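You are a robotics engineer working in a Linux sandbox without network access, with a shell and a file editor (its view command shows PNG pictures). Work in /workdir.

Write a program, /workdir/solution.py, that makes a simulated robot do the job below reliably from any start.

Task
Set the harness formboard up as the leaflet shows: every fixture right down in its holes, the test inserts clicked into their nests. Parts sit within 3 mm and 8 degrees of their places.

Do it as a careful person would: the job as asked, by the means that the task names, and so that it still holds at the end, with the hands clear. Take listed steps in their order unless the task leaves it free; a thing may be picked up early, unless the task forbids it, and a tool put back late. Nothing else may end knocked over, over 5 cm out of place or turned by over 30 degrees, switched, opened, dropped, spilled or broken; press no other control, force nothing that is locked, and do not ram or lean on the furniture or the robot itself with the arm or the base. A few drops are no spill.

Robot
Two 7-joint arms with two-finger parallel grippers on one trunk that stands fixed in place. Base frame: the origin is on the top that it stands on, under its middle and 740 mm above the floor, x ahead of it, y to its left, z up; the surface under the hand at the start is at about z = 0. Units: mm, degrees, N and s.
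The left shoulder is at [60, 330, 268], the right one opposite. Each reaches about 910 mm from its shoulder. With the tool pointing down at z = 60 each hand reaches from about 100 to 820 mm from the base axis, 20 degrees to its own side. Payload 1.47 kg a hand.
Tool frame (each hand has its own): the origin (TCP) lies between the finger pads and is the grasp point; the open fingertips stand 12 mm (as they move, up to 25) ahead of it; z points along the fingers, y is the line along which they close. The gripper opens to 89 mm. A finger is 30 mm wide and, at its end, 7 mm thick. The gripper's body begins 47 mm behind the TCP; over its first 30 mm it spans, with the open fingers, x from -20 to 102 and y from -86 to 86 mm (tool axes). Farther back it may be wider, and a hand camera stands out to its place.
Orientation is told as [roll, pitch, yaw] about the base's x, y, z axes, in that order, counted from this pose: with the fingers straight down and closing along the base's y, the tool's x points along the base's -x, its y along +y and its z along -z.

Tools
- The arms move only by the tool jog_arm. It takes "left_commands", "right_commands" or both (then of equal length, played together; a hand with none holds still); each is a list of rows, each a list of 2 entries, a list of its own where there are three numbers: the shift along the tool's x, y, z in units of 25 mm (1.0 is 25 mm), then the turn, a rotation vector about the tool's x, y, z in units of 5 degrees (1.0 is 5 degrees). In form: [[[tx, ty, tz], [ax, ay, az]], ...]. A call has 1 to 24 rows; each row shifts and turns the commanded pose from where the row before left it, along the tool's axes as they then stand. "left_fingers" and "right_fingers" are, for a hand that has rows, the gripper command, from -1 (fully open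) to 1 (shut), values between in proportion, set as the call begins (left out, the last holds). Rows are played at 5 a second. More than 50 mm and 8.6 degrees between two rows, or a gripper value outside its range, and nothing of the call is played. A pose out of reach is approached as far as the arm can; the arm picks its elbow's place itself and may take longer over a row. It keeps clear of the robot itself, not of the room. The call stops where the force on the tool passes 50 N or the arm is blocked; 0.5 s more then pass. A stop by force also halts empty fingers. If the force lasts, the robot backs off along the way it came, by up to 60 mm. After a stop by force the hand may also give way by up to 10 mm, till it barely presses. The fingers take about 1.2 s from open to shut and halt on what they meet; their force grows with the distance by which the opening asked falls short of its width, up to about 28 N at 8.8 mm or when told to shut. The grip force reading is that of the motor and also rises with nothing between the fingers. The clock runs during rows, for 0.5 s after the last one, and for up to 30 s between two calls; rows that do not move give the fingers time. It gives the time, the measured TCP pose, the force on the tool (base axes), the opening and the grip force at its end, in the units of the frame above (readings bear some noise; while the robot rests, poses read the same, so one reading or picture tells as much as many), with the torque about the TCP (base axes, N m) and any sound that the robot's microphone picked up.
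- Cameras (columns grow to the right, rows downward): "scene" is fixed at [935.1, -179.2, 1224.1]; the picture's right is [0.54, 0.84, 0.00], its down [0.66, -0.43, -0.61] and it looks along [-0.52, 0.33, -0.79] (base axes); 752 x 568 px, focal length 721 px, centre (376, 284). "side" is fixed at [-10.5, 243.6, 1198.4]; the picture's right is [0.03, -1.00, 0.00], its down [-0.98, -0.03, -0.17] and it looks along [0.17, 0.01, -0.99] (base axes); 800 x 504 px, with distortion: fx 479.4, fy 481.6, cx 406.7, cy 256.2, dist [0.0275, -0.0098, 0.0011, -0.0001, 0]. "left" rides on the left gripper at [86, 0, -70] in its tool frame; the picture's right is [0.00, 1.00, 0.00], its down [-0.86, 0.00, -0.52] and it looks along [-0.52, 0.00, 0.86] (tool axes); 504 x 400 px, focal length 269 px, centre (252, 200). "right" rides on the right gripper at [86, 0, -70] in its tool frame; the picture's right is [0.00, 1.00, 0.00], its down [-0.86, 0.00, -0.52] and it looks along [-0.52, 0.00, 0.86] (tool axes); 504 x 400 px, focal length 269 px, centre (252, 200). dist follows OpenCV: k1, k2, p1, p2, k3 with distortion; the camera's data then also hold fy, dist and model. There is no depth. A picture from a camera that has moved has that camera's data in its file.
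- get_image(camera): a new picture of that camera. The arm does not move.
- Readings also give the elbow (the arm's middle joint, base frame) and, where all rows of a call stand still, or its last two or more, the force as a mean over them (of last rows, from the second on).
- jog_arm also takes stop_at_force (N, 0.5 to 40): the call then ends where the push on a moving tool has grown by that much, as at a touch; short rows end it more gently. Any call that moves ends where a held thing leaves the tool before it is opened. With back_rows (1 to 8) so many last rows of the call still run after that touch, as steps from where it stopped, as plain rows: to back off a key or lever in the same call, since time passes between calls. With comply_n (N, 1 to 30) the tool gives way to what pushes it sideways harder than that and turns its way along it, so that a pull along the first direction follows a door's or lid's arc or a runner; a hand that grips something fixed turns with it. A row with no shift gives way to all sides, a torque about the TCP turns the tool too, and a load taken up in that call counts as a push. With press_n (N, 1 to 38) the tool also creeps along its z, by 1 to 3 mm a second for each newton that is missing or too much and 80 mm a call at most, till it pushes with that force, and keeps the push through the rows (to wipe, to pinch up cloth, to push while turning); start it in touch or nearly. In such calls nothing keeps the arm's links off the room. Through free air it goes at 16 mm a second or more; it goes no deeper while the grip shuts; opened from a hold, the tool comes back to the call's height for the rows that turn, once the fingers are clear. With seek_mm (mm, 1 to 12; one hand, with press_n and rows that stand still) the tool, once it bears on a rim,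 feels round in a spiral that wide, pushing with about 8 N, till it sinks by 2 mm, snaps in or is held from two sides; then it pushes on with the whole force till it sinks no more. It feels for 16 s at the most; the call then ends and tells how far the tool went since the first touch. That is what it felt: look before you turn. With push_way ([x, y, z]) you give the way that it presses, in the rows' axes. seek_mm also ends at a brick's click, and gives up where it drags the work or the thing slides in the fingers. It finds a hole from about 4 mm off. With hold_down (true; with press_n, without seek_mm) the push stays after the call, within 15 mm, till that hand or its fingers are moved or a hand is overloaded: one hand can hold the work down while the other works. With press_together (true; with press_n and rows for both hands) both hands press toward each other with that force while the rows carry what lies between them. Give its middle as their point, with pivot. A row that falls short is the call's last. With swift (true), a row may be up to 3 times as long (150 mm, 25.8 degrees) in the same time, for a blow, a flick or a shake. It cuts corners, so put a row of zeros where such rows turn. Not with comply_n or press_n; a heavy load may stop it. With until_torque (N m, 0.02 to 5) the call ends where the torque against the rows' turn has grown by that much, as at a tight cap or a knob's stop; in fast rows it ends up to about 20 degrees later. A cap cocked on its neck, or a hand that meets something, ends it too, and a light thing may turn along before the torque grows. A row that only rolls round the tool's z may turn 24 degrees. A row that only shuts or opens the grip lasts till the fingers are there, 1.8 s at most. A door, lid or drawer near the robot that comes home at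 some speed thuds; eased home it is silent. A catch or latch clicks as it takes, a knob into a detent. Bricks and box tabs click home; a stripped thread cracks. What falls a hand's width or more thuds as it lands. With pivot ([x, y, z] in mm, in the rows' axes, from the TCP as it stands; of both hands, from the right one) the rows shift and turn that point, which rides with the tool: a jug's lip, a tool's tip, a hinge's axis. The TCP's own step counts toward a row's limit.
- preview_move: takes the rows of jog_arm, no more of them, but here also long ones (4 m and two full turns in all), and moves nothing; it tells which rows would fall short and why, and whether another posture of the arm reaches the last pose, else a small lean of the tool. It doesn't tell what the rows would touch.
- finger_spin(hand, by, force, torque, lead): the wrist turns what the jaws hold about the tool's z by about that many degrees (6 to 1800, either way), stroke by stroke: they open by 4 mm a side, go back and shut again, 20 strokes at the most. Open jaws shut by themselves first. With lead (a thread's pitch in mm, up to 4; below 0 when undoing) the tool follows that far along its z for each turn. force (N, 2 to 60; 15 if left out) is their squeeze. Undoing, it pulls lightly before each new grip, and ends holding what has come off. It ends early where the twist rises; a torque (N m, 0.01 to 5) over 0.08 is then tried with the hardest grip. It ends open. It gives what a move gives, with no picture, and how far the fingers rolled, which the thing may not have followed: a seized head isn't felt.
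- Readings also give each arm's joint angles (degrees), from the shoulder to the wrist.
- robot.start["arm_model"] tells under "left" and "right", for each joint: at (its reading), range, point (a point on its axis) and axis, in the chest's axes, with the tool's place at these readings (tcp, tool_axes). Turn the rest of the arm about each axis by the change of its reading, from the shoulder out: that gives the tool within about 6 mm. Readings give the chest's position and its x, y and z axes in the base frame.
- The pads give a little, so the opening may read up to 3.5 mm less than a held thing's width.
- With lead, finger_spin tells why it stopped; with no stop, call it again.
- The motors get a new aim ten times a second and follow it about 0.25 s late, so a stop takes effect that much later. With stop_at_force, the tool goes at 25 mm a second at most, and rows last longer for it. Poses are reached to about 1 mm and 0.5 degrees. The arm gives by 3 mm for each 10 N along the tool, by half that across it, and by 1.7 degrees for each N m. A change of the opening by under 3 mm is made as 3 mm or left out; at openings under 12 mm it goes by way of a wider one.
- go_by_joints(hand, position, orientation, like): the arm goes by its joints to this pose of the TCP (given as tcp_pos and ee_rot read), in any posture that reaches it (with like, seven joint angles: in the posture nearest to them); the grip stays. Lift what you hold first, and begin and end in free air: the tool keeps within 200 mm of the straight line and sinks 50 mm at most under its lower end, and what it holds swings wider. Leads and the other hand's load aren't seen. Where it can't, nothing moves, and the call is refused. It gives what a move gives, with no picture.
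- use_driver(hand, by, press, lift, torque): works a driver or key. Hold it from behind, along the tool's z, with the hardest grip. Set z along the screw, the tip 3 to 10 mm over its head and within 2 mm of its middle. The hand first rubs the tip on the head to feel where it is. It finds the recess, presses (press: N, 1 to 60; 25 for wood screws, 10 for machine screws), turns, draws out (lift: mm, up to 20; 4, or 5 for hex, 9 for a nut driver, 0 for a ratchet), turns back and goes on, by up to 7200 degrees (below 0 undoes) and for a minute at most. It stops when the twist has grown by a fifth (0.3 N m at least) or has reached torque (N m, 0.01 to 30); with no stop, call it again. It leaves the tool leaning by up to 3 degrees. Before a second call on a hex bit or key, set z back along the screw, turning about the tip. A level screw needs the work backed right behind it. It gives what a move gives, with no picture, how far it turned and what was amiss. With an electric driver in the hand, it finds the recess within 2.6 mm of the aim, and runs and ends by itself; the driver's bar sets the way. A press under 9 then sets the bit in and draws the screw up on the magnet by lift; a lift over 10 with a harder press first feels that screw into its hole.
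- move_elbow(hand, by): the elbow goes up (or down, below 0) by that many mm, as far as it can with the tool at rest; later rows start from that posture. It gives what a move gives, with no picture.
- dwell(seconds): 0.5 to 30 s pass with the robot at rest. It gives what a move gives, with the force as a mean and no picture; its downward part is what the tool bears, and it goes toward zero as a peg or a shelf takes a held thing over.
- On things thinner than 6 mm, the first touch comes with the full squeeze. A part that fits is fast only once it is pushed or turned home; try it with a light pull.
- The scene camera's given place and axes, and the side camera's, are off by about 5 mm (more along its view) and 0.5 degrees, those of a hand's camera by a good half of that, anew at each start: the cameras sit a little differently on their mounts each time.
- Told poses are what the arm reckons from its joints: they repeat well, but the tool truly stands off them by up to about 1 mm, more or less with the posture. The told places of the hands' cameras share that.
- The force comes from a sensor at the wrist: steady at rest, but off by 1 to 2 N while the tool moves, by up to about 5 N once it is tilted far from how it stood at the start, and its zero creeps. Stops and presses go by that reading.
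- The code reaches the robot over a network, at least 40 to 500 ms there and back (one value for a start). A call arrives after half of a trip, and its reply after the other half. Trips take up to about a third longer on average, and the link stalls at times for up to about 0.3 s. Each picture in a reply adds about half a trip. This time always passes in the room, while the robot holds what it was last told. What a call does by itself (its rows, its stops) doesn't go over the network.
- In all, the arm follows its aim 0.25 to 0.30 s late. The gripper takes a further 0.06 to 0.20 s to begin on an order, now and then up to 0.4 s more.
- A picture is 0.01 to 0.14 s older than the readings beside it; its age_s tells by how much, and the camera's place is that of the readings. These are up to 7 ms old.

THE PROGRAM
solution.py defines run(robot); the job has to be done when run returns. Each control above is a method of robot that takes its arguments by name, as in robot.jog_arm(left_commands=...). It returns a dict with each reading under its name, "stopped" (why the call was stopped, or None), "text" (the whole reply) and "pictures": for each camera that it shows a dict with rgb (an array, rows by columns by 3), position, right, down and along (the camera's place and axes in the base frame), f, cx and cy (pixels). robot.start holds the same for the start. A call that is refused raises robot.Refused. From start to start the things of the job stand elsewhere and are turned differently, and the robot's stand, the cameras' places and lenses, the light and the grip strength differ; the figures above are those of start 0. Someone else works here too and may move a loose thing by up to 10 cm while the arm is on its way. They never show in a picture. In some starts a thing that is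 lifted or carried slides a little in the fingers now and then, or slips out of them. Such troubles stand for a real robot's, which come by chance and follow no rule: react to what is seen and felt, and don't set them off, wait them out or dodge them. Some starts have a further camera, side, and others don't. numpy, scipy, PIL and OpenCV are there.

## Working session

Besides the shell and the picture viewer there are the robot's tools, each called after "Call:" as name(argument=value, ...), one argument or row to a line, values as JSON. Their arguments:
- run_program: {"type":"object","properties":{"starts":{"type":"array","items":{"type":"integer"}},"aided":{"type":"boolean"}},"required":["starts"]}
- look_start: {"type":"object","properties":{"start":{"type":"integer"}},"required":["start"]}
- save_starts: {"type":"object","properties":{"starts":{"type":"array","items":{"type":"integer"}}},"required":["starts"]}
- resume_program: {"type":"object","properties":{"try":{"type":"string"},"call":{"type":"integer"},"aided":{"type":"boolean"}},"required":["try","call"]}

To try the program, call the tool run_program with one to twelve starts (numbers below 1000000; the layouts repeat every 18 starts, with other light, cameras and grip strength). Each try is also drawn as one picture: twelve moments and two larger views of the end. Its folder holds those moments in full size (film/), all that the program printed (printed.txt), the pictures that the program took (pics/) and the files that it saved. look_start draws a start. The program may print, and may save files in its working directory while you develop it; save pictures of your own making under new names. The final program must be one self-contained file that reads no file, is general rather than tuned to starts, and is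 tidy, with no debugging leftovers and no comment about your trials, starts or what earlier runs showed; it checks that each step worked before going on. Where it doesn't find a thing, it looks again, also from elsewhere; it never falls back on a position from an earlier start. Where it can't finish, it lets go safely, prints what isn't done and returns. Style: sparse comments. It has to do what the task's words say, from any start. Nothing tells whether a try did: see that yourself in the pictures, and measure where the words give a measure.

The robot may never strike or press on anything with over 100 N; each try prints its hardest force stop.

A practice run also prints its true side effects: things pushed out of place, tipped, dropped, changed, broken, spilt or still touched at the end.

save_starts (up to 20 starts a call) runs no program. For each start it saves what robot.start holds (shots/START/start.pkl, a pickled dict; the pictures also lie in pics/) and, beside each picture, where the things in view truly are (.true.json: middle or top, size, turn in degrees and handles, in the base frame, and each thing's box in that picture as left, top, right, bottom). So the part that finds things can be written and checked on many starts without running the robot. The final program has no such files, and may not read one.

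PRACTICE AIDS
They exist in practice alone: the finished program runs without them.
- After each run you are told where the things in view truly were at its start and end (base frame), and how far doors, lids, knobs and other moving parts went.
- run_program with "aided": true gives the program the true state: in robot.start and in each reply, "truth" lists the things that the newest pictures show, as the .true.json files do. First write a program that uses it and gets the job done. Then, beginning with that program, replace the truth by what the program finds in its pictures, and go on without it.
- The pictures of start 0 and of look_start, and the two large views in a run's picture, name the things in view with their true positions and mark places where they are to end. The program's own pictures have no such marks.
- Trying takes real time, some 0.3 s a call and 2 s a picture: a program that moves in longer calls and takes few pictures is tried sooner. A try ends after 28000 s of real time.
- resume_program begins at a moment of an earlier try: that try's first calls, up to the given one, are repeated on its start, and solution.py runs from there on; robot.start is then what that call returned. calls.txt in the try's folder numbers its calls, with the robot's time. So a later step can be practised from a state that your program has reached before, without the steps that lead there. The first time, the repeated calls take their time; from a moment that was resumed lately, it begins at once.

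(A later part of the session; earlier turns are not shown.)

```bash
cd /workdir; cat dev/src/a_geom.py dev/src/b_models.py dev/src/c_vision.py
```

```text
"""Sets up the harness formboard: nests, inserts, posts, sleeves, orange forks, blue forks."""
import functools
import itertools
from collections import namedtuple

import cv2
import numpy as np
from numpy.lib.stride_tricks import sliding_window_view
from scipy import ndimage
from scipy.optimize import least_squares, linear_sum_assignment
from scipy.sparse.csgraph import dijkstra
from scipy.spatial import ConvexHull
from scipy.spatial.transform import Rotation

# ---------------------------------------------------------------- geometry (mm, degrees)

X, Y, Z = np.eye(3)
DOWN = np.diag([-1.0, 1.0, -1.0])
HANDS = ("left", "right")


def unit(v):
    v = np.asarray(v, float)
    return v / np.maximum(np.linalg.norm(v, axis=-1, keepdims=True), 1e-9)


def rot(axis, angle=1.0):
    return Rotation.from_rotvec(np.asarray(axis, float) * angle, degrees=True).as_matrix()


def rotvec(R):
    return Rotation.from_matrix(R).as_rotvec(degrees=True)


def pose(p=(0, 0, 0), R=None):
    T = np.eye(4)
    T[:3, 3] = p
    if R is not None:
        T[:3, :3] = R
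    return T


def inv(T):
    return pose(-T[:3, 3] @ T[:3, :3], T[:3, :3].T)


def apply(T, points):
    return np.asarray(points, float) @ T[:3, :3].T + T[:3, 3]


def shifted(T, by):
    T = T.copy()
    T[..., :3, 3] += by
    return T


def gap(A, B):
    """Distance and angle between two poses."""
    return np.linalg.norm(A[:3, 3] - B[:3, 3]), np.linalg.norm(rotvec(A[:3, :3].T @ B[:3, :3]))


def blend(A, B, s):
    turn = rotvec(A[:3, :3].T @ B[:3, :3])
    return pose(A[:3, 3] + s * (B[:3, 3] - A[:3, 3]), A[:3, :3] @ rot(turn, s))


def align(a, b):
    """The shortest rotation that takes direction a to b."""
    axis = np.cross(a, b)
    if np.linalg.norm(axis) < 1e-8:
        axis = np.cross(a, [0.31, 0.53, 0.79])
    return rot(unit(axis), angle_between(a, b))


def angle_between(a, b):
    return np.degrees(np.arccos(np.clip(unit(a) @ unit(b), -1, 1)))


def grid(*axes):
    return np.array(list(itertools.product(*axes)), float)


def all_poses(places, turns):
    return np.array([pose(p, R) for p in places for R in turns])


# ---------------------------------------------------------------- shapes

def block(x, y, z, chamfer=0.0):
    """Corners of a box from its (low, high) ranges; a single number is a half size."""
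    box = np.array([(-s, s) if np.isscalar(s) else s for s in (x, y, z)], float)
    inner = box + [chamfer, -chamfer]
    return np.unique(np.vstack([grid(*np.where(np.eye(3)[k, :, None], box, inner)) for k in range(3)]), axis=0)


def ring(r, z, x=0.0, y=0.0, sides=16):
    a = np.arange(sides) * 2 * np.pi / sides
    return np.c_[x + r * np.cos(a), y + r * np.sin(a), np.full(sides, z)]


def lathe(profile, x=0.0, y=0.0, sides=16):
    return np.vstack([ring(r, z, x, y, sides) for r, z in profile])


def prism(outline, y):
    return np.array([(x, side, z) for x, z in outline for side in y], float)


def frame(x, y, z):
    return np.array([[x[0], y[0], z], [x[1], y[0], z], [x[1], y[1], z], [x[0], y[1], z]], float)


def stripe(a, b, width, z):
    side = unit([a[1] - b[1], b[0] - a[0]]) * width / 2
    return [np.c_[np.array([a, b]) + s * side, [z, z]] for s in (1, -1)]


def sphere_points(n):
    z, a = 1 - (2 * np.arange(n) + 1) / n, np.arange(n) * np.pi * (3 - 5 ** 0.5)
    return np.c_[np.sqrt(1 - z * z) * np.cos(a), np.sqrt(1 - z * z) * np.sin(a), z]


DIRECTIONS = sphere_points(300)


class Shape:
    """Convex pieces (the first `painted` bear the colour) and drawn marks, sampled for matching with pictures."""

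    def __init__(self, pieces, marks=(), painted=None, spacing=1.5, detail=64, bold=1.0):
        self.pieces, self.painted, self.detail = pieces, pieces[:painted], detail
        planes, self.starts, edges, self.solids = [], [], [], []
        for vertices in pieces:
            hull = ConvexHull(vertices)
            _, first, face = np.unique(hull.equations.round(4) + 0.0, axis=0, return_index=True, return_inverse=True)
            self.starts.append(len(planes))
            face = face.ravel() + len(planes)
            planes += list(hull.equations[first])
            for i, neighbours in enumerate(hull.neighbors):
                for k, j in enumerate(neighbours):
                    if face[i] < face[j]:
                        a, b = vertices[np.delete(hull.simplices[i], k)]
                        bend = angle_between(planes[face[i]][:3], planes[face[j]][:3])
                        edges.append((a, b, face[i], face[j], 0.4 * (bend > 70) + 0.15 * (bend > 40)))
            low, high = vertices.min(0), vertices.max(0)
            middle, half = (low + high) / 2, (high - low) / 2
            turned = np.hypot(*(vertices - middle)[:, :2].T).max() < 1.02 * half[0]
            self.solids.append((middle, half, turned))
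        self.planes = np.array(planes)
        for line in marks:
            face = int(np.abs(np.c_[line, np.ones(len(line))] @ self.planes.T).max(0).argmin())
            pairs = zip(line, np.roll(line, -1, 0)) if len(line) > 2 else [line]
            edges += [(a, b, face, face, bold) for a, b in pairs]
        samples = []
        for a, b, f, g, crease in edges:
            length = np.linalg.norm(b - a)
            n = max(1, round(length / spacing))
            samples += [[*(a + (b - a) * (i + 0.5) / n), *unit(b - a), f, g, crease, length / n / spacing]
                        for i in range(n)]
        samples = np.array(samples)
        self.points, self.tangents, self.faces = samples[:, :3], samples[:, 3:6], samples[:, 6:8].astype(int)
        self.creases, self.lengths = samples[:, 8], samples[:, 9]
        self.vertices = np.vstack(pieces)
        self.radius = np.linalg.norm(self.vertices, axis=1).max()
        self.low, self.high = self.vertices.min(0), self.vertices.max(0)
        self.sketches = {}

    def hides(self, points, eye, shrink=0.15):
        """Which of the points (own frame) this shape hides from the eye."""
        near = points @ self.planes[:, :3].T + self.planes[:, 3] + shrink
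        far = self.planes[:, :3] @ eye + self.planes[:, 3] + shrink
        t = near / np.where(near == far, 1e-9, near - far)
        enter = np.where(near > 0, np.where(far > 0, 9, t), 0)
        leave = np.where((near <= 0) & (far > 0), t, 1)
        return (np.maximum.reduceat(enter, self.starts, 1) < np.minimum.reduceat(leave, self.starts, 1)).any(1)

    def outline(self, eye):
        """Indices and weights of the edge samples that the eye (own frame) sees."""
        front = (self.planes[:, :3] @ eye + self.planes[:, 3] > 0)[self.faces].sum(1)
        weight = np.where(front == 1, 1.0, (front == 2) * self.creases) * self.lengths
        index = np.flatnonzero(weight)
        index = index[~self.hides(self.points[index], eye)]
        return index, weight[index]

    def sketch(self, direction):
        """A fixed number of evenly spread edge samples as seen from one of DIRECTIONS."""
        if direction not in self.sketches:
            index, weight = self.outline(DIRECTIONS[direction] * 7 * self.radius)
            share = np.cumsum(weight) / weight.sum()
            self.sketches[direction] = index[np.searchsorted(share, (np.arange(self.detail) + 0.5) / self.detail)]
        return self.sketches[direction]

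    def distance(self, points):
        """Distance from points (own frame) to the boxes and cylinders round the pieces."""
        best = np.full(len(points), np.inf)
        for middle, half, turned in self.solids:
            d = np.abs(points - middle)
            d = np.c_[np.hypot(d[:, 0], d[:, 1]), d[:, 2]] - half[1:] if turned else d - half
            best = np.minimum(best, np.sqrt((np.maximum(d, 0) ** 2).sum(1)) + np.minimum(d.max(1), 0))
        return best


class Stand(Shape):
    """A shape of slanted pieces, whose distance goes by its faces."""

    def distance(self, points):
        return np.maximum.reduceat(points @ self.planes[:, :3].T + self.planes[:, 3], self.starts, 1).min(1)


def fork_shape(span):
    base = block(8, span + 6, (-19.5, -5.5), 1.45)
    caps = [lathe([(2.7, 23.7), (4, 25.6), (4, 29.5), (2.1, 31.5)], 0, y, 12) for y in (-span, span)]
    prongs = [lathe([(2.5, -6), (2.5, 24)], 0, y, 12) for y in (-span, span)]
    pins = [lathe([(2.2, -31.5), (2.9, -30.3), (2.9, -19)], 0, y, 12) for y in (-span, span)]
    return Shape([base, *caps, *prongs, *pins], painted=3)


NEST = Shape([block(24, 20, (-4, 16)), lathe([(3.2, -16), (3.9, -14.8), (3.9, -3)], 13.5, 0, 12),
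              lathe([(1.8, -16), (2.4, -14.8), (2.4, -3)], -13.5, 0, 12)],
             [frame((-6.5, 16.5), (-14.5, 14.5), 16)], painted=1)
INSERT = Shape([block(11, 14, 15, 0.6)], [frame((-9.4, 9.4), (-12.5, 12.5), 15)])
POST = Shape([lathe([(9.5, -17), (9.5, -8), (8.5, -7)], sides=20), lathe([(5, -8), (5, 26.5), (3, 29)]),
              lathe([(3.2, -29), (3.9, -27.8), (3.9, -16)], sides=12)], painted=2)
SLEEVE = Shape([lathe([(13.4, s * 13), (13.4, s * 11), (11.2, s * 9.5)], sides=24) for s in (-1, 1)]
               + [lathe([(11.2, -12), (11.2, 12)], sides=24)], [ring(5.3, 13), ring(5.3, -13)])
WIDE_FORK, NARROW_FORK = fork_shape(13), fork_shape(9)

BOARD_TOP, RACK_TOP = 28.0, 16.0
PINS = {NEST: [(13.5, 0, 8.3), (-13.5, 0, 5.3)], POST: [(0, 0, 8.3)],
        WIDE_FORK: [(0, 13, 6.2), (0, -13, 6.2)], NARROW_FORK: [(0, 9, 6.2), (0, -9, 6.2)]}
# The leaflet's plan in the board's frame, in its order: part, place, turn.
PLAN = [("red nest", (0, 200, 32), 90), ("green nest", (75, -203, 32), -90), ("yellow nest", (-75, -203, 32), -90),
        ("insert", (0, 205, 52), 90), ("insert", (75, -208, 52), -90), ("insert", (-75, -208, 52), -90),
        ("post", (54, -92, 45), 0), ("post", (-54, -92, 45), 0),
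        ("sleeve", (54, -92, 51), 0), ("sleeve", (-54, -92, 51), 0),
        ("orange fork", (0, 125, 47.5), 90), ("orange fork", (0, 60, 47.5), 90),
        ("blue fork", (35.5, -35, 47.5), -51.7), ("blue fork", (-35.5, -35, 47.5), 51.7),
        ("blue fork", (75, -140, 47.5), 90), ("blue fork", (-75, -140, 47.5), 90)]
BEARERS = {3: 0, 4: 1, 5: 2, 8: 6, 9: 7}
SHAPES = {"red nest": NEST, "green nest": NEST, "yellow nest": NEST, "insert": INSERT, "post": POST,
          "sleeve": SLEEVE, "orange fork": WIDE_FORK, "blue fork": NARROW_FORK}


def board_shape():
    marks = stripe((0, 14), (0, 176), 8.6, BOARD_TOP)
    for x in (-75, 75):
        marks += stripe((0.08 * x, 2.4), (x, -85), 5, BOARD_TOP) + stripe((x, -86), (x, -178), 5, BOARD_TOP)
    for name, place, turn in PLAN:
        for x, y, bore in PINS.get(SHAPES[name], ()):
            marks.append(ring(bore / 2, BOARD_TOP, *(place + rot(Z, turn) @ [x, y, 0])[:2], 10))
    slabs = [block(115.2, 240.4, (20, BOARD_TOP)), block(115, 240, (0, 20))]
    return Shape(slabs, marks, spacing=3, detail=300, bold=3)


BOARD = board_shape()
RACK = Shape([block(115, 85, (0, RACK_TOP))], spacing=4, detail=100)
LEAFLET = Stand([prism([(-96.5, 2), (-93, 0), (58, 263), (54.5, 265)], (-210, 210)), block(96.5, 210, (0, 2))]
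                + [prism([(-90, 2), (85, 2), (22, 200)], (y - 2, y + 2)) for y in (-125, 125)], spacing=6, detail=200)
COLUMN = Shape([lathe([(63, 0), (63, 12)]), lathe([(50, 0), (50, 230)]), block((-100, -40), 25, (0, 45))], spacing=50)
GUARDED_COLUMN = Shape([*COLUMN.pieces, lathe([(56, 0), (56, 60)], 12)], spacing=50)
MAST = Stand([lathe([(48, 0), (48, 45), (40, 85)]), block((-115, 52), 26, (70, 125), 8),
              np.vstack([ring(20, 100, -12), ring(20, 1000, -226)])], spacing=50)
FINGER = Shape([block(15, (0, 7), (-42, 0)), block(9, (0, 14), (-42, -11)), block(9, (0, 22), (-60, -36))], spacing=50)


# ---------------------------------------------------------------- pictures

NO_SPHERES = np.zeros((0, 4))


def sample(image, uv):
    uv = np.ascontiguousarray(uv, np.float32)
    return cv2.remap(image, uv, None, cv2.INTER_LINEAR, borderMode=cv2.BORDER_REPLICATE)


def in_sight(eye, points, things, spheres=NO_SPHERES):
    length, ray = np.linalg.norm(points - eye, axis=1), unit(points - eye)
    along = np.clip(ray @ (spheres[:, :3] - eye).T, 0, length[:, None])
    aside = ((spheres[:, :3] - eye) ** 2).sum(1) - 2 * along * (ray @ (spheres[:, :3] - eye).T) + along ** 2
    ok = (aside > spheres[:, 3] ** 2).all(1)
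    for shape, T in things:
        local = inv(T)
        start, way = apply(local, eye), ray @ T[:3, :3]
        t = (np.array([shape.low, shape.high]) - start)[:, None] / np.where(way == 0, 1e-9, way)
        near = ok & (np.maximum(t.min(0).max(1), 0) < np.minimum(t.max(0).min(1), length))
        if near.any():
            ok[near] = ~shape.hides(apply(local, points[near]), start)
    return ok


# Ranges of hue, of richness (saturation, raised for bright pixels), of saturation and of brightness.
PAINTS = {"red nest": [(-14, 9), (0.62, 2), (0, 2), (0.15, 2)], "green nest": [(110, 146), (0.58, 2), (0, 2), (0.12, 2)],
          "yellow nest": [(33, 66), (0.76, 2), (0, 2), (0.2, 2)], "orange fork": [(9, 30), (0.8, 2), (0, 2), (0.3, 2)],
          "blue fork": [(200, 250), (0.55, 2), (0.3, 2), (0.15, 2)], "insert": [(-99, 400), (0, 2), (-1, 0.17), (0.5, 2)],
          "post": [(-99, 400), (0, 2), (-1, 0.11), (0.3, 2)], "sleeve": [(-99, 400), (-1, 2), (-1, 0.14), (-1, 0.33)]}
PALE = ("insert", "post")
PAPER = np.array([221, 214, 198])


class View:
    """A picture with its camera's pose and the shapes and spheres that may stand in the way."""

    def __init__(self, picture, T, blockers=(), spheres=NO_SPHERES, slack=0.5, gain=1.0):
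        self.rgb = np.asarray(picture["rgb"])[..., :3]
        self.T, self.f, self.slack, self.gain = T, picture["f"], slack, gain
        self.centre = np.array([picture["cx"], picture["cy"]]) - 0.5
        self.size = np.array(self.rgb.shape[1::-1])
        self.blockers, self.spheres, self.paints = list(blockers), spheres, {}
        self.tone = cv2.GaussianBlur(np.sqrt(self.rgb.astype(np.float32) + 12) * 16, (0, 0), 0.6)

    def paint(self, kind):
        """Where the picture has the colour of a kind of part."""
        if kind not in self.paints:
            smooth = cv2.GaussianBlur(self.rgb, (0, 0), 0.8).astype(np.float32)
            smooth *= np.float32(1 + (self.gain - 1) * np.clip((255 - smooth) / 25, 0, 1)) / 255
            h, s, v = cv2.split(cv2.cvtColor(smooth, cv2.COLOR_RGB2HSV))
            channels = ((h + 30) % 360 - 30, s + 0.3 * v, s * v / (v + 0.04), v)
            self.paints[kind] = np.all([(c > low) & (c < high) for c, (low, high) in zip(channels, PAINTS[kind])], 0)
        return self.paints[kind]

    def shade(self):
        """Where the picture is darker than round about, thin lines aside."""
        grey = cv2.morphologyEx(self.tone.mean(2), cv2.MORPH_CLOSE, np.ones((9, 9)))
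        return grey < 0.94 * cv2.morphologyEx(grey, cv2.MORPH_CLOSE, np.ones((61, 61)))

    def cover(self, pieces, T):
        """Where the picture would show convex pieces."""
        mask = np.zeros(self.rgb.shape[:2], np.uint8)
        for piece in pieces:
            corners = np.rint(np.clip(self.project(apply(T, piece)), -2000, 2000) * 16).astype(np.int32)
            cv2.fillConvexPoly(mask, cv2.convexHull(corners), 1, shift=4)
        return mask

    @property
    def eye(self):
        return self.T[:3, 3]

    def project(self, points):
        local = (points - self.eye) @ self.T[:3, :3]
        return local[..., :2] * (self.f / np.maximum(local[..., 2:], 1.0)) + self.centre

    def lift(self, uv, point):
        """The points that the pixels show at the depth of a point."""
        rays = np.c_[(uv - self.centre) / self.f, np.ones(len(uv))]
        return apply(self.T, rays * self.f / self.scale(point))

    def scale(self, point):
        """Pixels to the millimetre at a point."""
        return self.f / max((point - self.eye) @ self.T[:3, 2], 1.0)

    def shows(self, points, others=()):
        uv = self.project(points)
        ok = ((uv > 4) & (uv < self.size - 5)).all(1)
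        ok[ok] = in_sight(self.eye, points[ok], [*self.blockers, *others], self.spheres)
        return ok

    def edges(self, shape, T, others=()):
        """The shape's visible edge samples: own-frame points, pixels, picture normals and weights."""
        index, weight = shape.outline(apply(inv(T), self.eye))
        points = apply(T, shape.points[index])
        ok = self.shows(points, others)
        index, weight, points = index[ok], weight[ok], points[ok]
        uv = self.project(points)
        along = self.project(points + shape.tangents[index] @ T[:3, :3].T) - uv
        scale = np.linalg.norm(along, axis=1)
        weight = weight * np.minimum(1, scale * np.linalg.norm(points - self.eye, axis=1) / self.f)
        return shape.points[index], uv, unit(along)[:, ::-1] * [1, -1], weight

    def snap(self, uv, normals, reach):
        """Offset along each normal to the likeliest picture edge, and that edge's strength (0 to 1)."""
        steps = np.arange(-np.ceil(reach) - 1.5, np.ceil(reach) + 1.6, 0.5)
        line = uv[:, None] + steps[:, None] * normals[:, None]
        side = normals[:, None, ::-1] * [1, -1]
        a, b, c = (sample(self.tone, line + s * side) for s in (-1, 0, 1))
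        mean = (a + b + c) / 3
        across = np.linalg.norm(mean[:, 2:] - mean[:, :-2], axis=2)
        clean = across - 0.5 * np.linalg.norm(a - c, axis=2)[:, 1:-1]
        left, mid, right = across[:, :-2], across[:, 1:-1], across[:, 2:]
        strength = np.clip((clean[:, 1:-1] - 3) / 14, 0, None) * ((mid >= left) & (mid > right))
        best = (np.sqrt(strength) * np.exp(-(steps[2:-2] / reach) ** 2)).argmax(1)
        rows = np.arange(len(uv))
        left, mid, right = left[rows, best], mid[rows, best], right[rows, best]
        fine = np.clip(0.25 * (left - right) / np.minimum(left - 2 * mid + right, -1e-6), -0.25, 0.25)
        return steps[2:-2][best] + fine, np.minimum(strength[rows, best], 1)

    def responses(self, point, half, cell, others):
        """Edge strength in eight directions on a grid of cells (pixels wide) round a point, and the cells in sight."""
        fine = int(np.ceil(cell))
        steps = (np.arange((2 * half + 1) * fine) - (fine - 1) / 2 - half * fine) * cell / fine
        uv = self.project(point) + np.stack(np.meshgrid(steps, steps), 2)
        gy, gx = (sample(self.tone, uv + d) - sample(self.tone, uv - d) for d in ([0, 0.7], [0.7, 0]))
        across = np.stack([np.linalg.norm(gx * np.cos(a) + gy * np.sin(a), axis=2)
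                           for a in np.arange(8) * np.pi / 8], 2).astype(np.float32)
        strength = np.clip((across - 1.5 * np.roll(across, 4, 2) - 4) / 16, 0, 1)
        strength = cv2.GaussianBlur(cv2.dilate(strength, np.ones((fine | 1, fine | 1))), (0, 0), 0.6 * fine)
        strength = strength[fine // 2::fine, fine // 2::fine]
        uv = uv[fine // 2::fine, fine // 2::fine]
        visible = self.shows(self.lift(uv.reshape(-1, 2), point), others).reshape(uv.shape[:2])
        return strength - 0.4 * strength.mean(2, keepdims=True), visible


def search(shape, views, poses, offsets, tolerance, others=()):
    """How well the pictures' edges fit the shape in each of the poses, shifted by each of the offsets."""
    turns, places = poses[:, :3, :3], poses[:, :3, 3]
    centre = places.mean(0)
    scores = np.zeros((len(poses), len(offsets)), np.float32)
    for view in views:
        cell = max(1.0, tolerance * view.scale(centre))
        shifts = np.rint((view.project(centre + offsets) - view.project(centre)) / cell).astype(int)
        reach = np.abs(shifts).max()
        seen = ((view.eye - places)[:, None] @ turns)[:, 0] @ DIRECTIONS.T
        index = np.array([shape.sketch(k) for k in seen.argmax(1)])
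        points = places[:, None] + shape.points[index] @ turns.transpose(0, 2, 1)
        uv = view.project(points)
        along = view.project(points + shape.tangents[index] @ turns.transpose(0, 2, 1)) - uv
        bins = np.rint(np.arctan2(along[..., 0], -along[..., 1]) * 8 / np.pi).astype(int) % 8
        cells = np.rint(np.clip((uv - view.project(centre)) / cell, -110, 110)).astype(int)
        half = np.abs(cells).max() + reach
        strength, visible = view.responses(centre, half, cell, others)
        strength[~visible] = 0.15
        windows = sliding_window_view(strength.transpose(2, 0, 1).copy(), (2 * reach + 1,) * 2, (1, 2))
        cells += half - reach
        maps = sum(windows[bins[:, k], cells[:, k, 1], cells[:, k, 0]] for k in range(shape.detail))
        scores += maps[:, shifts[:, 1] + reach, shifts[:, 0] + reach] / shape.detail / len(views)
    return scores


def refine(shape, T, views, others=(), prior=None, reaches=(5, 4, 3, 2, 2, 1.5, 1.5)):
    """Fits the pose to picture edges. prior = (pose, axes, six sigmas along and about these axes).

    Returns the pose and the share of its edges that the pictures bear out."""
    home, axes, sigmas = prior or (T, np.eye(3), (8, 8, 8, 15, 15, 15))
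    stiff = np.kron(np.eye(2), axes).T / np.array(sigmas, float)[:, None]
    shifts, support = np.zeros((len(views), 3)), 0.0
    firm = np.repeat([view.slack ** -2 for view in views], 3)
    for reach in reaches:
        H, g = np.diag(np.r_[np.zeros(6), firm] + 0.01), np.r_[np.zeros(6), -firm * shifts.ravel()]
        H[:6, :6] += stiff.T @ stiff
        g[:6] = stiff.T @ stiff @ np.r_[home[:3, 3] - T[:3, 3], rotvec(home[:3, :3] @ T[:3, :3].T)]
        found = total = 0.0
        for k, view in enumerate(views):
            seen = shifted(T, shifts[k])
            points, uv, normals, weight = view.edges(shape, seen, others)
            if len(uv) < 3:
                continue
            offset, strength = view.snap(uv, normals, reach)
            world = apply(seen, points)
            local = (world - view.eye) @ view.T[:3, :3]
            pull = np.c_[normals, -np.sum(normals * local[:, :2], 1) / local[:, 2]] * view.f / local[:, 2:]
            pull = pull @ view.T[:3, :3].T
            J = np.zeros((len(uv), len(g)))
            J[:, :3], J[:, 3:6] = pull, np.radians(np.cross(world - seen[:3, 3], pull))
            J[:, 6 + 3 * k:9 + 3 * k] = pull
            w = 2 * weight * strength / (1 + (offset / (0.35 * reach)) ** 2)
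            H += J.T @ (J * w[:, None])
            g += J.T @ (w * offset)
            found += np.sum(weight * strength * np.exp(-(offset / 1.2) ** 2))
            total += weight.sum()
        step = np.linalg.solve(H, g)
        T = pose(T[:3, 3] + step[:3], rot(step[3:6]) @ T[:3, :3])
        shifts += step[6:].reshape(-1, 3)
        support = found / max(total, 12)
    return T, support
```

```bash
cd /workdir; cat dev/src/d_kin.py dev/src/e_find.py dev/src/f_parts.py
```

```text
# ---------------------------------------------------------------- the arms' build

# Spheres (link, x, y, z, radius) round the right arm as it points straight up, from its shoulder.
LINKS = np.array([
    (0, 0, 0, -50, 52), (0, 0, 0, 0, 55), (0, 0, 70, 0, 58), (1, 0, 75, 55, 52), (1, 0, 65, 105, 52),
    (1, 0, 0, 110, 52), (1, 0, 0, 165, 50), (1, 0, 0, 220, 50), (2, 25, 0, 270, 52), (2, 53, 15, 293, 52),
    (3, 53, -60, 293, 52), (3, 20, -65, 350, 50), (3, -15, -50, 400, 52), (3, -25, 0, 410, 48), (3, -25, 0, 465, 48),
    (4, -25, -35, 515, 42), (4, -25, -68, 570, 36), (4, -25, -62, 636, 40),
    (5, -25, 10, 636, 52), (5, -95, 0, 640, 48), (5, -101, 0, 700, 48), (5, -101, 0, 750, 44)], float)
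UPPER_ARM, WRIST = slice(0, 7), slice(15, None)
# Spheres (x, y, z, radius) in the tool's frame: the gripper's body, that with its camera, and a finger.
BODY = np.vstack([grid((-15, 15), (-30, -10, 10, 30), [-59], [10]), grid([0], (-28, 0, 28), [-72], [25]),
                  grid([0], (-22, 22), [-102], [34]), grid([0], (-14, 14), [-135], [40])])
PALM = np.vstack([BODY, (-42, 0, -104, 25), (92, 0, -87, 22), (68, 0, -103, 18), (50, 0, -115, 18)])
PAD = np.vstack([grid((-15, -7.5, 0, 7.5, 15), (0, 7), [0], [0]),
                 grid((-11.5, -4, 4, 11.5), [3.5], (-5, -12, -20, -29, -38), [3.5]),
                 grid((-4, 4), [8.5], (-15, -24, -33), [5]), [(0, 11, -46, 12)]])
FULL_OPENING = 88.8


def tip_reach(opening):
    """How far the fingertips stand ahead of the TCP."""
    return np.sqrt(55 ** 2 - (opening / 2 - 8.93) ** 2) - 30


def finger_spheres(opening):
    one = PAD + [0, opening / 2, tip_reach(opening), 0]
    elbow = np.array([0, 43 + 0.39 * opening, -47 - 0.27 * opening, 11])
    one = np.vstack([one, (one[-1] + elbow) / 2, elbow])
    return np.vstack([one, one * [1, -1, 1, 1]])


def carry(T, spheres):
    """Spheres (x, y, z, radius) taken along by each of the poses."""
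    centres = spheres[:, :3] @ T[:, :3, :3].transpose(0, 2, 1) + T[:, None, :3, 3]
    return np.concatenate([centres, np.broadcast_to(spheres[:, 3:], (*centres.shape[:2], 1))], 2)


def sphere_gap(a, b):
    d = np.linalg.norm(a[..., :, None, :3] - b[..., None, :, :3], axis=-1)
    return (d - a[..., :, None, 3] - b[..., None, :, 3]).min((-1, -2))


class Kinematics:
    """Batched forward and inverse kinematics from the robot's own arm model."""

    def __init__(self, model, chest):
        self.low, self.high = np.array(model["range"], float).T
        tool = Rotation.from_matrix(np.array(model["tool_axes"]).T).as_matrix()
        self.tool = chest @ pose(model["tcp"], tool)
        self.points, self.axes = apply(chest, model["point"]), unit(np.array(model["axis"]) @ chest[:3, :3].T)
        self.tool, self.points, self.axes = (a[0] for a in self.forward(-np.array(model["at"], float))[:3])
        self.shoulder = self.points[0]
        self.sense, self.side = np.sign(self.axes[0, 2]), np.sign(self.shoulder[1])

    def forward(self, q):
        """Tool poses, joint points, joint axes and the links' motions for rows of joint angles."""
        a = np.radians(np.atleast_2d(q))
        links = np.tile(np.eye(4), (len(a), 7, 1, 1))
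        R, p, points, axes = links[:, 0, :3, :3].copy(), np.zeros((len(a), 3)), [], []
        for j, (point, axis) in enumerate(zip(self.points, self.axes)):
            points.append(R @ point + p)
            axes.append(R @ axis)
            K = np.array([[0, -axis[2], axis[1]], [axis[2], 0, -axis[0]], [-axis[1], axis[0], 0]])
            R = R @ (np.eye(3) + np.sin(a[:, j, None, None]) * K + (1 - np.cos(a[:, j, None, None])) * (K @ K))
            p = points[-1] - R @ point
            links[:, j, :3, :3], links[:, j, :3, 3] = R, p
        return links[:, 6] @ self.tool, np.stack(points, 1), np.stack(axes, 1), links

    def spheres(self, q):
        """Tool poses and the spheres round the links."""
        T, _, _, links = self.forward(q)
        links, rest = links[:, LINKS[:, 0].astype(int)], self.shoulder + LINKS[:, 1:4] * [1, -self.side, 1]
        centres = np.einsum("nkij,kj->nki", links[..., :3, :3], rest) + links[..., :3, 3]
        return T, np.concatenate([centres, np.broadcast_to(LINKS[:, 4:], (len(T), len(LINKS), 1))], 2)

    def solve(self, targets, q, rounds=36, margin=7):
        """Joint angles near the seeds q, and whether they reach the targets."""
        q = np.array(q, float)
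        rest, low, high = q.copy(), self.low + margin, self.high - margin
        for i in range(rounds + 1):
            T, points, axes, _ = self.forward(q)
            shift = targets[:, :3, 3] - T[:, :3, 3]
            turn = Rotation.from_matrix(targets[:, :3, :3] @ T[:, :3, :3].transpose(0, 2, 1)).as_rotvec()
            if i == rounds:
                return q, (np.linalg.norm(shift, axis=1) < 1.5) & (np.linalg.norm(turn, axis=1) < 0.01)
            J = np.concatenate([np.cross(axes, T[:, None, :3, 3] - points) / 300, axes], 2).transpose(0, 2, 1)
            error = np.c_[shift / 300, turn]
            pull = np.radians(rest - q) * [0, 0, 0.4, 0, 0, 0, 0] * (i < rounds - 8)
            free = np.ones_like(q)
            for _ in range(2):
                Jf = J * free[:, None]
                want = error - np.einsum("nij,nj->ni", Jf, pull)
                gain = np.linalg.solve(Jf @ Jf.transpose(0, 2, 1) + 2e-3 * np.eye(6), want[..., None])[..., 0]
                step = np.degrees(np.einsum("nij,ni->nj", Jf, gain) + pull * free)
                free = free * ~(((q <= low) & (step < 0)) | ((q >= high) & (step > 0)))
            step *= np.minimum(1, 20 / np.maximum(np.abs(step).max(1, keepdims=True), 1e-9))
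            q = np.clip(q + step, low, high)

    def postures(self, targets):
        """An elbow-up posture for each target pose, and whether it reaches."""
        wrist = targets[:, :3, 3] - 250 * targets[:, :3, 2] - self.shoulder
        reach = np.hypot(wrist[:, 0], wrist[:, 1])
        q = np.zeros((len(targets), 7))
        q[:, 0] = self.sense * np.degrees(np.arctan2(wrist[:, 1], wrist[:, 0]))
        for j, values in ((1, (-55, -25, 5, 50)), (3, (165, 145, 115, 45)), (5, (70, 62, 60, 85))):
            q[:, j] = np.interp(reach, (150, 300, 480, 700), values)
        T, _, axes, _ = self.forward(q)
        x, want = T[:, :3, 0], targets[:, :3, 0]
        q[:, 6] = np.degrees(np.arctan2(np.sum(np.cross(x, want) * axes[:, 6], 1), np.sum(x * want, 1)))
        q, ok = self.solve(targets, np.clip(q, self.low + 8, self.high - 8))
        again = ~ok & (np.abs(q[:, 6]) > 160)
        if again.any():
            q[again], ok[again] = self.solve(targets[again], q[again] * [1, 1, 1, 1, 1, 1, -1])
        return q, ok & (q[:, 1] > -80) & (np.abs(q[:, 2]) < 60) & (np.abs(q[:, 4]) < 130)


# ---------------------------------------------------------------- finding the furniture

def flat_prior(T, spread, turn, level=0.1):
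    return T, np.eye(3), (spread, spread, level, level / 4, level / 4, turn)


def find_flat(shape, views, centre, span, yaws, others=()):
    """The best fit of an upright thing within the span (x, y) of the centre."""
    places = centre + grid(*[np.arange(-s, s + 1, 20) for s in span], [0])
    poses = all_poses(places, [rot(Z, yaw) for yaw in yaws])
    offsets = grid((-7, 0, 7), (-7, 0, 7), [0])
    scores = search(shape, views, poses, offsets, 8, others)
    fits = []
    for k in np.argsort(-scores.max(1))[:3]:
        T = shifted(poses[k], offsets[scores[k].argmax()])
        fits.append(refine(shape, T, views, others, flat_prior(T, 20, 4), (8, 6, 5, 4, 3, 2, 2, 1.5)))
    return max(fits, key=lambda fit: fit[1])


def spot_board(view, guess, span):
    """The board's pose in one picture, searched within the span of a guess."""
    steps = np.arange(-span, span + 1, 3.0)
    poses = all_poses(guess[:3, 3] + grid(steps, steps, steps[np.abs(steps) < 7]), [guess[:3, :3]])
    order = np.argsort(-search(BOARD, [view], poses, np.zeros((1, 3)), 2)[:, 0])
    fits = [refine(BOARD, T, [view], prior=(T, np.eye(3), (5, 5, 5, 1, 1, 1))) for T in poses[order[:4]]]
    return max(fits, key=lambda fit: fit[1])


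def fit_mount(tools, views, boards, mount, board):
    """The camera's true place on the hand and the board's pose, from where each view saw the board.

    Also returns each view's misfit in pixels."""
    spots = grid(np.linspace(-100, 100, 5), np.linspace(-230, 230, 11), [BOARD_TOP])
    seen = [spots[view.shows(apply(B, spots))] for view, B in zip(views, boards)]

    def poses(p):
        return mount @ pose(p[:3], rot(p[3:6])), board @ pose(p[6:9], rot(p[9:]))

    def errors(p):
        M, B = poses(p)
        for T, view, found, points in zip(tools, views, boards, seen):
            local = apply(inv(T @ M) @ B, points)
            uv = local[:, :2] * view.f / local[:, 2:] + view.centre
            yield (uv - view.project(apply(found, points))).ravel() / len(points) ** 0.5

    def misfit(p):
        B = poses(p)[1]
        robust = [e / (1 + e @ e) ** 0.25 for e in errors(p)]
        return np.concatenate([p[:3] * 0.05, p[3:6] * 0.4, [B[2, 3] * 0.4], B[2, :2] * 200, *robust])

    best = least_squares(misfit, np.zeros(12)).x
    return *poses(best), np.array([np.linalg.norm(e) for e in errors(best)])


def white_balance(views, board):
    """The gains that give the board's paper its usual colour."""
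    spots = apply(board, grid(np.arange(-105, 106, 7), np.arange(-230, 231, 7), [BOARD_TOP]))
    colours = [sample(view.rgb, view.project(spots[view.shows(spots)])[None])[0] for view in views]
    return PAPER / np.median(np.vstack(colours), 0)


def calibrate_camera(tools, views, mount, board):
    """Fits the mount and the board; the views take the new mount. Returns them and which views agree."""
    told, fits = mount, [(None, 0)] * len(views)
    for span in (12, 0, 0):
        for k, view in enumerate(views):
            carried = None if fits[k][0] is None else (tools[k] @ mount @ inv(view.T) @ fits[k][0], fits[k][1])
            view.T, view.slack = tools[k] @ mount, 0.01
            fits[k] = max(filter(None, [spot_board(view, board, span), carried]), key=lambda fit: fit[1])
        good = np.flatnonzero([fit > 0.6 for _, fit in fits])
        if len(good) < 4:
            return told, board, []
        chosen = [[items[k] for k in good] for items in (tools, views, [T for T, _ in fits])]
        mount, board, errors = fit_mount(*chosen, told, board)
    for view, T in zip(views, tools):
        view.T, view.slack = T @ mount, 0.5
    return mount, board, [views[k] for k in good[errors < 1.2]]


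# ---------------------------------------------------------------- finding the parts

OPEN_END = 0.19
MATES = ((INSERT, NEST), (SLEEVE, POST))
RESTING = {NEST: [Z], INSERT: [X, Y, Z], POST: [Z], SLEEVE: [Z, X], WIDE_FORK: [Z, X], NARROW_FORK: [Z, X]}


def spins(shape):
    """The turns about its own z after which a shape looks different."""
    return np.arange(0, {NEST: 360, POST: 1, SLEEVE: 1}.get(shape, 180), 15)


def orientations(shape):
    """Orientations to try: first those that lie square on a level top, then all others."""
    square = [rot(Z, yaw) @ align(up, Z) for up in RESTING[shape]
              for yaw in (range(0, 360, 8) if up is not Z else np.arange(0, spins(shape)[-1] + 8, 8))]
    axes = sphere_points(200 if len(spins(shape)) > 1 else 500)
    axes = axes[axes[:, 2] > 0] if shape in (INSERT, SLEEVE) else axes
    return np.array(square + [align(Z, axis) @ rot(Z, spin) for axis in axes for spin in spins(shape)]), len(square)


ORIENTATIONS = {shape: orientations(shape) for shape in RESTING}


def guesses(shape, views, centre, span, things, count=10):
    """Unlike poses near the centre in which the shape fits the pictures' edges best."""
    turns, square = ORIENTATIONS[shape]
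    steps = np.arange(-span, span + 1, 2.0)
    offsets = grid(steps, steps, steps)
    scores = search(shape, views, all_poses([centre], turns), offsets, 2, things)
    lowest = centre[2] + (turns[:, 2] @ shape.vertices.T).min(1)
    scores[lowest[:, None] + offsets[:, 2] < -3] = -1
    best, scores = scores.argmax(1), scores.max(1)
    scores[:square] += 0.04
    found = []
    for k in np.argsort(-scores)[:150]:
        T = pose(centre + offsets[best[k]], turns[k])
        if len(found) < count and all(np.linalg.norm(T[:3, 3] - U[:3, 3]) > 5 or gap(T, U)[1] > 25 for U in found):
            found.append(T)
    return found


def paint_share(kind, T, views, things):
    """How much of the part's painted faces has its colour in the pictures."""
    shape, hit, total = SHAPES[kind], 0.0, 20.0
    for view in views:
        rows, columns = np.nonzero(cv2.erode(view.cover(shape.painted, T), np.ones((2, 2), np.uint8)))
        ok = view.shows(view.lift(np.c_[columns, rows], T[:3, 3] + unit(view.eye - T[:3, 3]) * 10), things)
        hit, total = hit + view.paint(kind)[rows[ok], columns[ok]].sum(), total + ok.sum()
    return hit / total


def footing(shape, T, things):
    """How far the part hovers over what could bear it; below zero it would cut into that."""
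    def least(pieces, things):
        points = apply(T, np.vstack(pieces))
        return min(points[:, 2].min(), *(other.distance(apply(inv(U), points)).min() for other, U in things))

    solid = [(other, U) for other, U in things if (shape, other) not in MATES]
    return min(0, least(shape.painted, solid)) + max(0, least(shape.pieces, things))


def fit_part(kind, views, centre, span, things):
    """The likeliest pose of a part near the centre, and how well it fits (about 0.4 to 1 for a true one)."""
    shape, fits = SHAPES[kind], []
    for T in guesses(shape, views, centre, span, things):
        T, support = refine(shape, T, views, things)
        odd = np.clip((abs(footing(shape, T, things)) - 2.5) / 12, 0, 0.5)
        seen = np.mean([view.shows(apply(T, shape.points), things).mean() for view in views])
        fits.append((T, support * min(1, 0.4 + 1.5 * paint_share(kind, T, views, things), 3 * seen) - odd))
    return max(fits, key=lambda fit: fit[1])


class Chart:
    """A map of the bench from above that gathers where the pictures show each kind's colour.

    On the pale board, pale parts show by their shadows instead."""
    CELL = 4.0

    def __init__(self, centre, span, things):
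        axes = [np.arange(c - s, c + s + 1, self.CELL) for c, s in zip(centre, span)]
        self.size, self.things = tuple(map(len, axes)), things
        self.points = grid(*axes, [0])
        for shape, T in things:
            if shape in (BOARD, RACK):
                self.points[(np.abs(apply(inv(T), self.points))[:, :2] < shape.high[:2]).all(1), 2] = shape.high[2]
        self.points[:, 2] += 15
        self.seen, self.bias = np.zeros(len(self.points)), np.ones(len(self.points))
        self.votes = {kind: np.zeros((2, len(self.points))) for kind in SHAPES}

    def add(self, view):
        index = np.flatnonzero(view.shows(self.points, self.things))
        ray = self.points[index] - view.eye
        behind = self.points[index] + ray * 13 / np.abs(ray[:, 2:])
        free = view.shows(behind, [thing for thing in self.things if thing[0] not in (BOARD, RACK)])
        index, ray, behind = index[free], ray[free], behind[free]
        weight = np.minimum(1, 330 / np.linalg.norm(ray, axis=1)) ** 3
        paper = ~in_sight(view.eye, behind + ray * 5 / np.abs(ray[:, 2:]), [t for t in self.things if t[0] is BOARD])
        columns, rows = np.rint(view.project(self.points[index])).astype(int).T
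        self.seen[index] += weight
        shade = view.shade()[tuple(np.clip(view.project(self.points[index] - 11 * Z), 0, view.size - 1).astype(int).T[::-1])]
        for kind, votes in self.votes.items():
            votes[:, index] += [weight * np.where(paper & (kind in PALE), shade, view.paint(kind)[rows, columns]), weight]

    def peaks(self, kind):
        """Places, likeliest first, where the kind's colour stands out in a patch of its size."""
        hit, total = self.votes[kind].reshape(2, *self.size)
        size = {NEST: 11, INSERT: 8, SLEEVE: 7}.get(SHAPES[kind], 5) / self.CELL
        share = hit / (total + 0.08)
        score = ndimage.gaussian_filter(share, size) - ndimage.gaussian_filter(share, 2.2 * size)
        index = np.flatnonzero((score == ndimage.maximum_filter(score, 9)) & (score > 0.04))
        return self.points[index[np.argsort(-score.ravel()[index] * self.bias[index])]]

    def next_target(self, interest, blur):
        """The middle of the least seen stretch; interest in it fades."""
        need = ndimage.gaussian_filter((interest * np.exp(-self.seen)).reshape(self.size), blur / self.CELL, mode="constant")
        target = self.points[(need.ravel() * (interest > 0)).argmax()]
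        interest *= 1 - 0.6 * np.exp(-np.sum((self.points - target) ** 2, 1) / (2 * blur) ** 2)
        return target


def squared(shape, T, views, things):
    """The pose set square on a level top, where the pictures bear that out."""
    up = T[2, :3]
    axis = np.sign(up) * (np.abs(up) == np.abs(up).max())
    if shape is SLEEVE and abs(up[2]) < 0.5:
        axis = unit(up * [1, 1, 0])
    level = pose(T[:3, 3], align(T[:3, :3] @ axis, Z) @ T[:3, :3])
    tops = np.array([0, RACK_TOP, BOARD_TOP, RACK_TOP - 12 if shape in PINS and axis[2] > 0 else 0])
    rise = min(tops - apply(level, shape.vertices)[:, 2].min(), key=abs)
    if angle_between(up, axis) > 4.5 or abs(rise) > 3.5:
        return T
    level = shifted(level, Z * rise)
    level, support = refine(shape, level, views, things, flat_prior(level, 5, 10, 0.3), (3, 2, 1.5, 1.5))
    return level if support > refine(shape, T, views, things, reaches=[1.5])[1] - 0.12 else T


def openness(T, face, views, things):
    """How much an insert's face (own-frame normal) looks like the open end with its pins; None if it is not in sight."""
    a, b = np.diag(INSERT.high)[face == 0]
    across = grid(*[np.linspace(-0.68, 0.68, 16)] * 2)
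    points, ramp = apply(T, face * INSERT.high + across @ [a, b]), np.c_[np.ones(len(across)), across]
    values = []
    for view in views:
        facing = unit(view.eye - points.mean(0)) @ T[:3, :3] @ face
        if facing > 0.4 and view.scale(T[:3, 3]) > 0.75 and view.shows(points, things).mean() > 0.9:
            patch = sample(view.rgb, view.project(points)[None])[0].astype(float)
            grey, gold = patch.mean(1), (patch[:, 0] - patch[:, 2]) / (patch[:, 0] + 20)
            grain = (grey - ramp @ np.linalg.lstsq(ramp, grey, rcond=None)[0]).std() / (grey.mean() + 20)
            values.append(grain + np.ptp(np.percentile(gold, (20, 90))))
    return np.mean(values) if values else None


class Part:
    def __init__(self, kind, T, fit):
        self.kind, self.shape, self.T, self.fit = kind, SHAPES[kind], T, fit
        self.slot, self.presses = None, 0

    @property
    def place(self):
        return self.T[:3, 3]

    def overlaps(self, other):
        if (self.shape, other.shape) in MATES or (other.shape, self.shape) in MATES:
            return False
        inner = apply(inv(other.T) @ self.T, self.shape.points)
        return np.linalg.norm(self.place - other.place) < 12 or (other.shape.distance(inner) < -1).mean() > 0.1
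```

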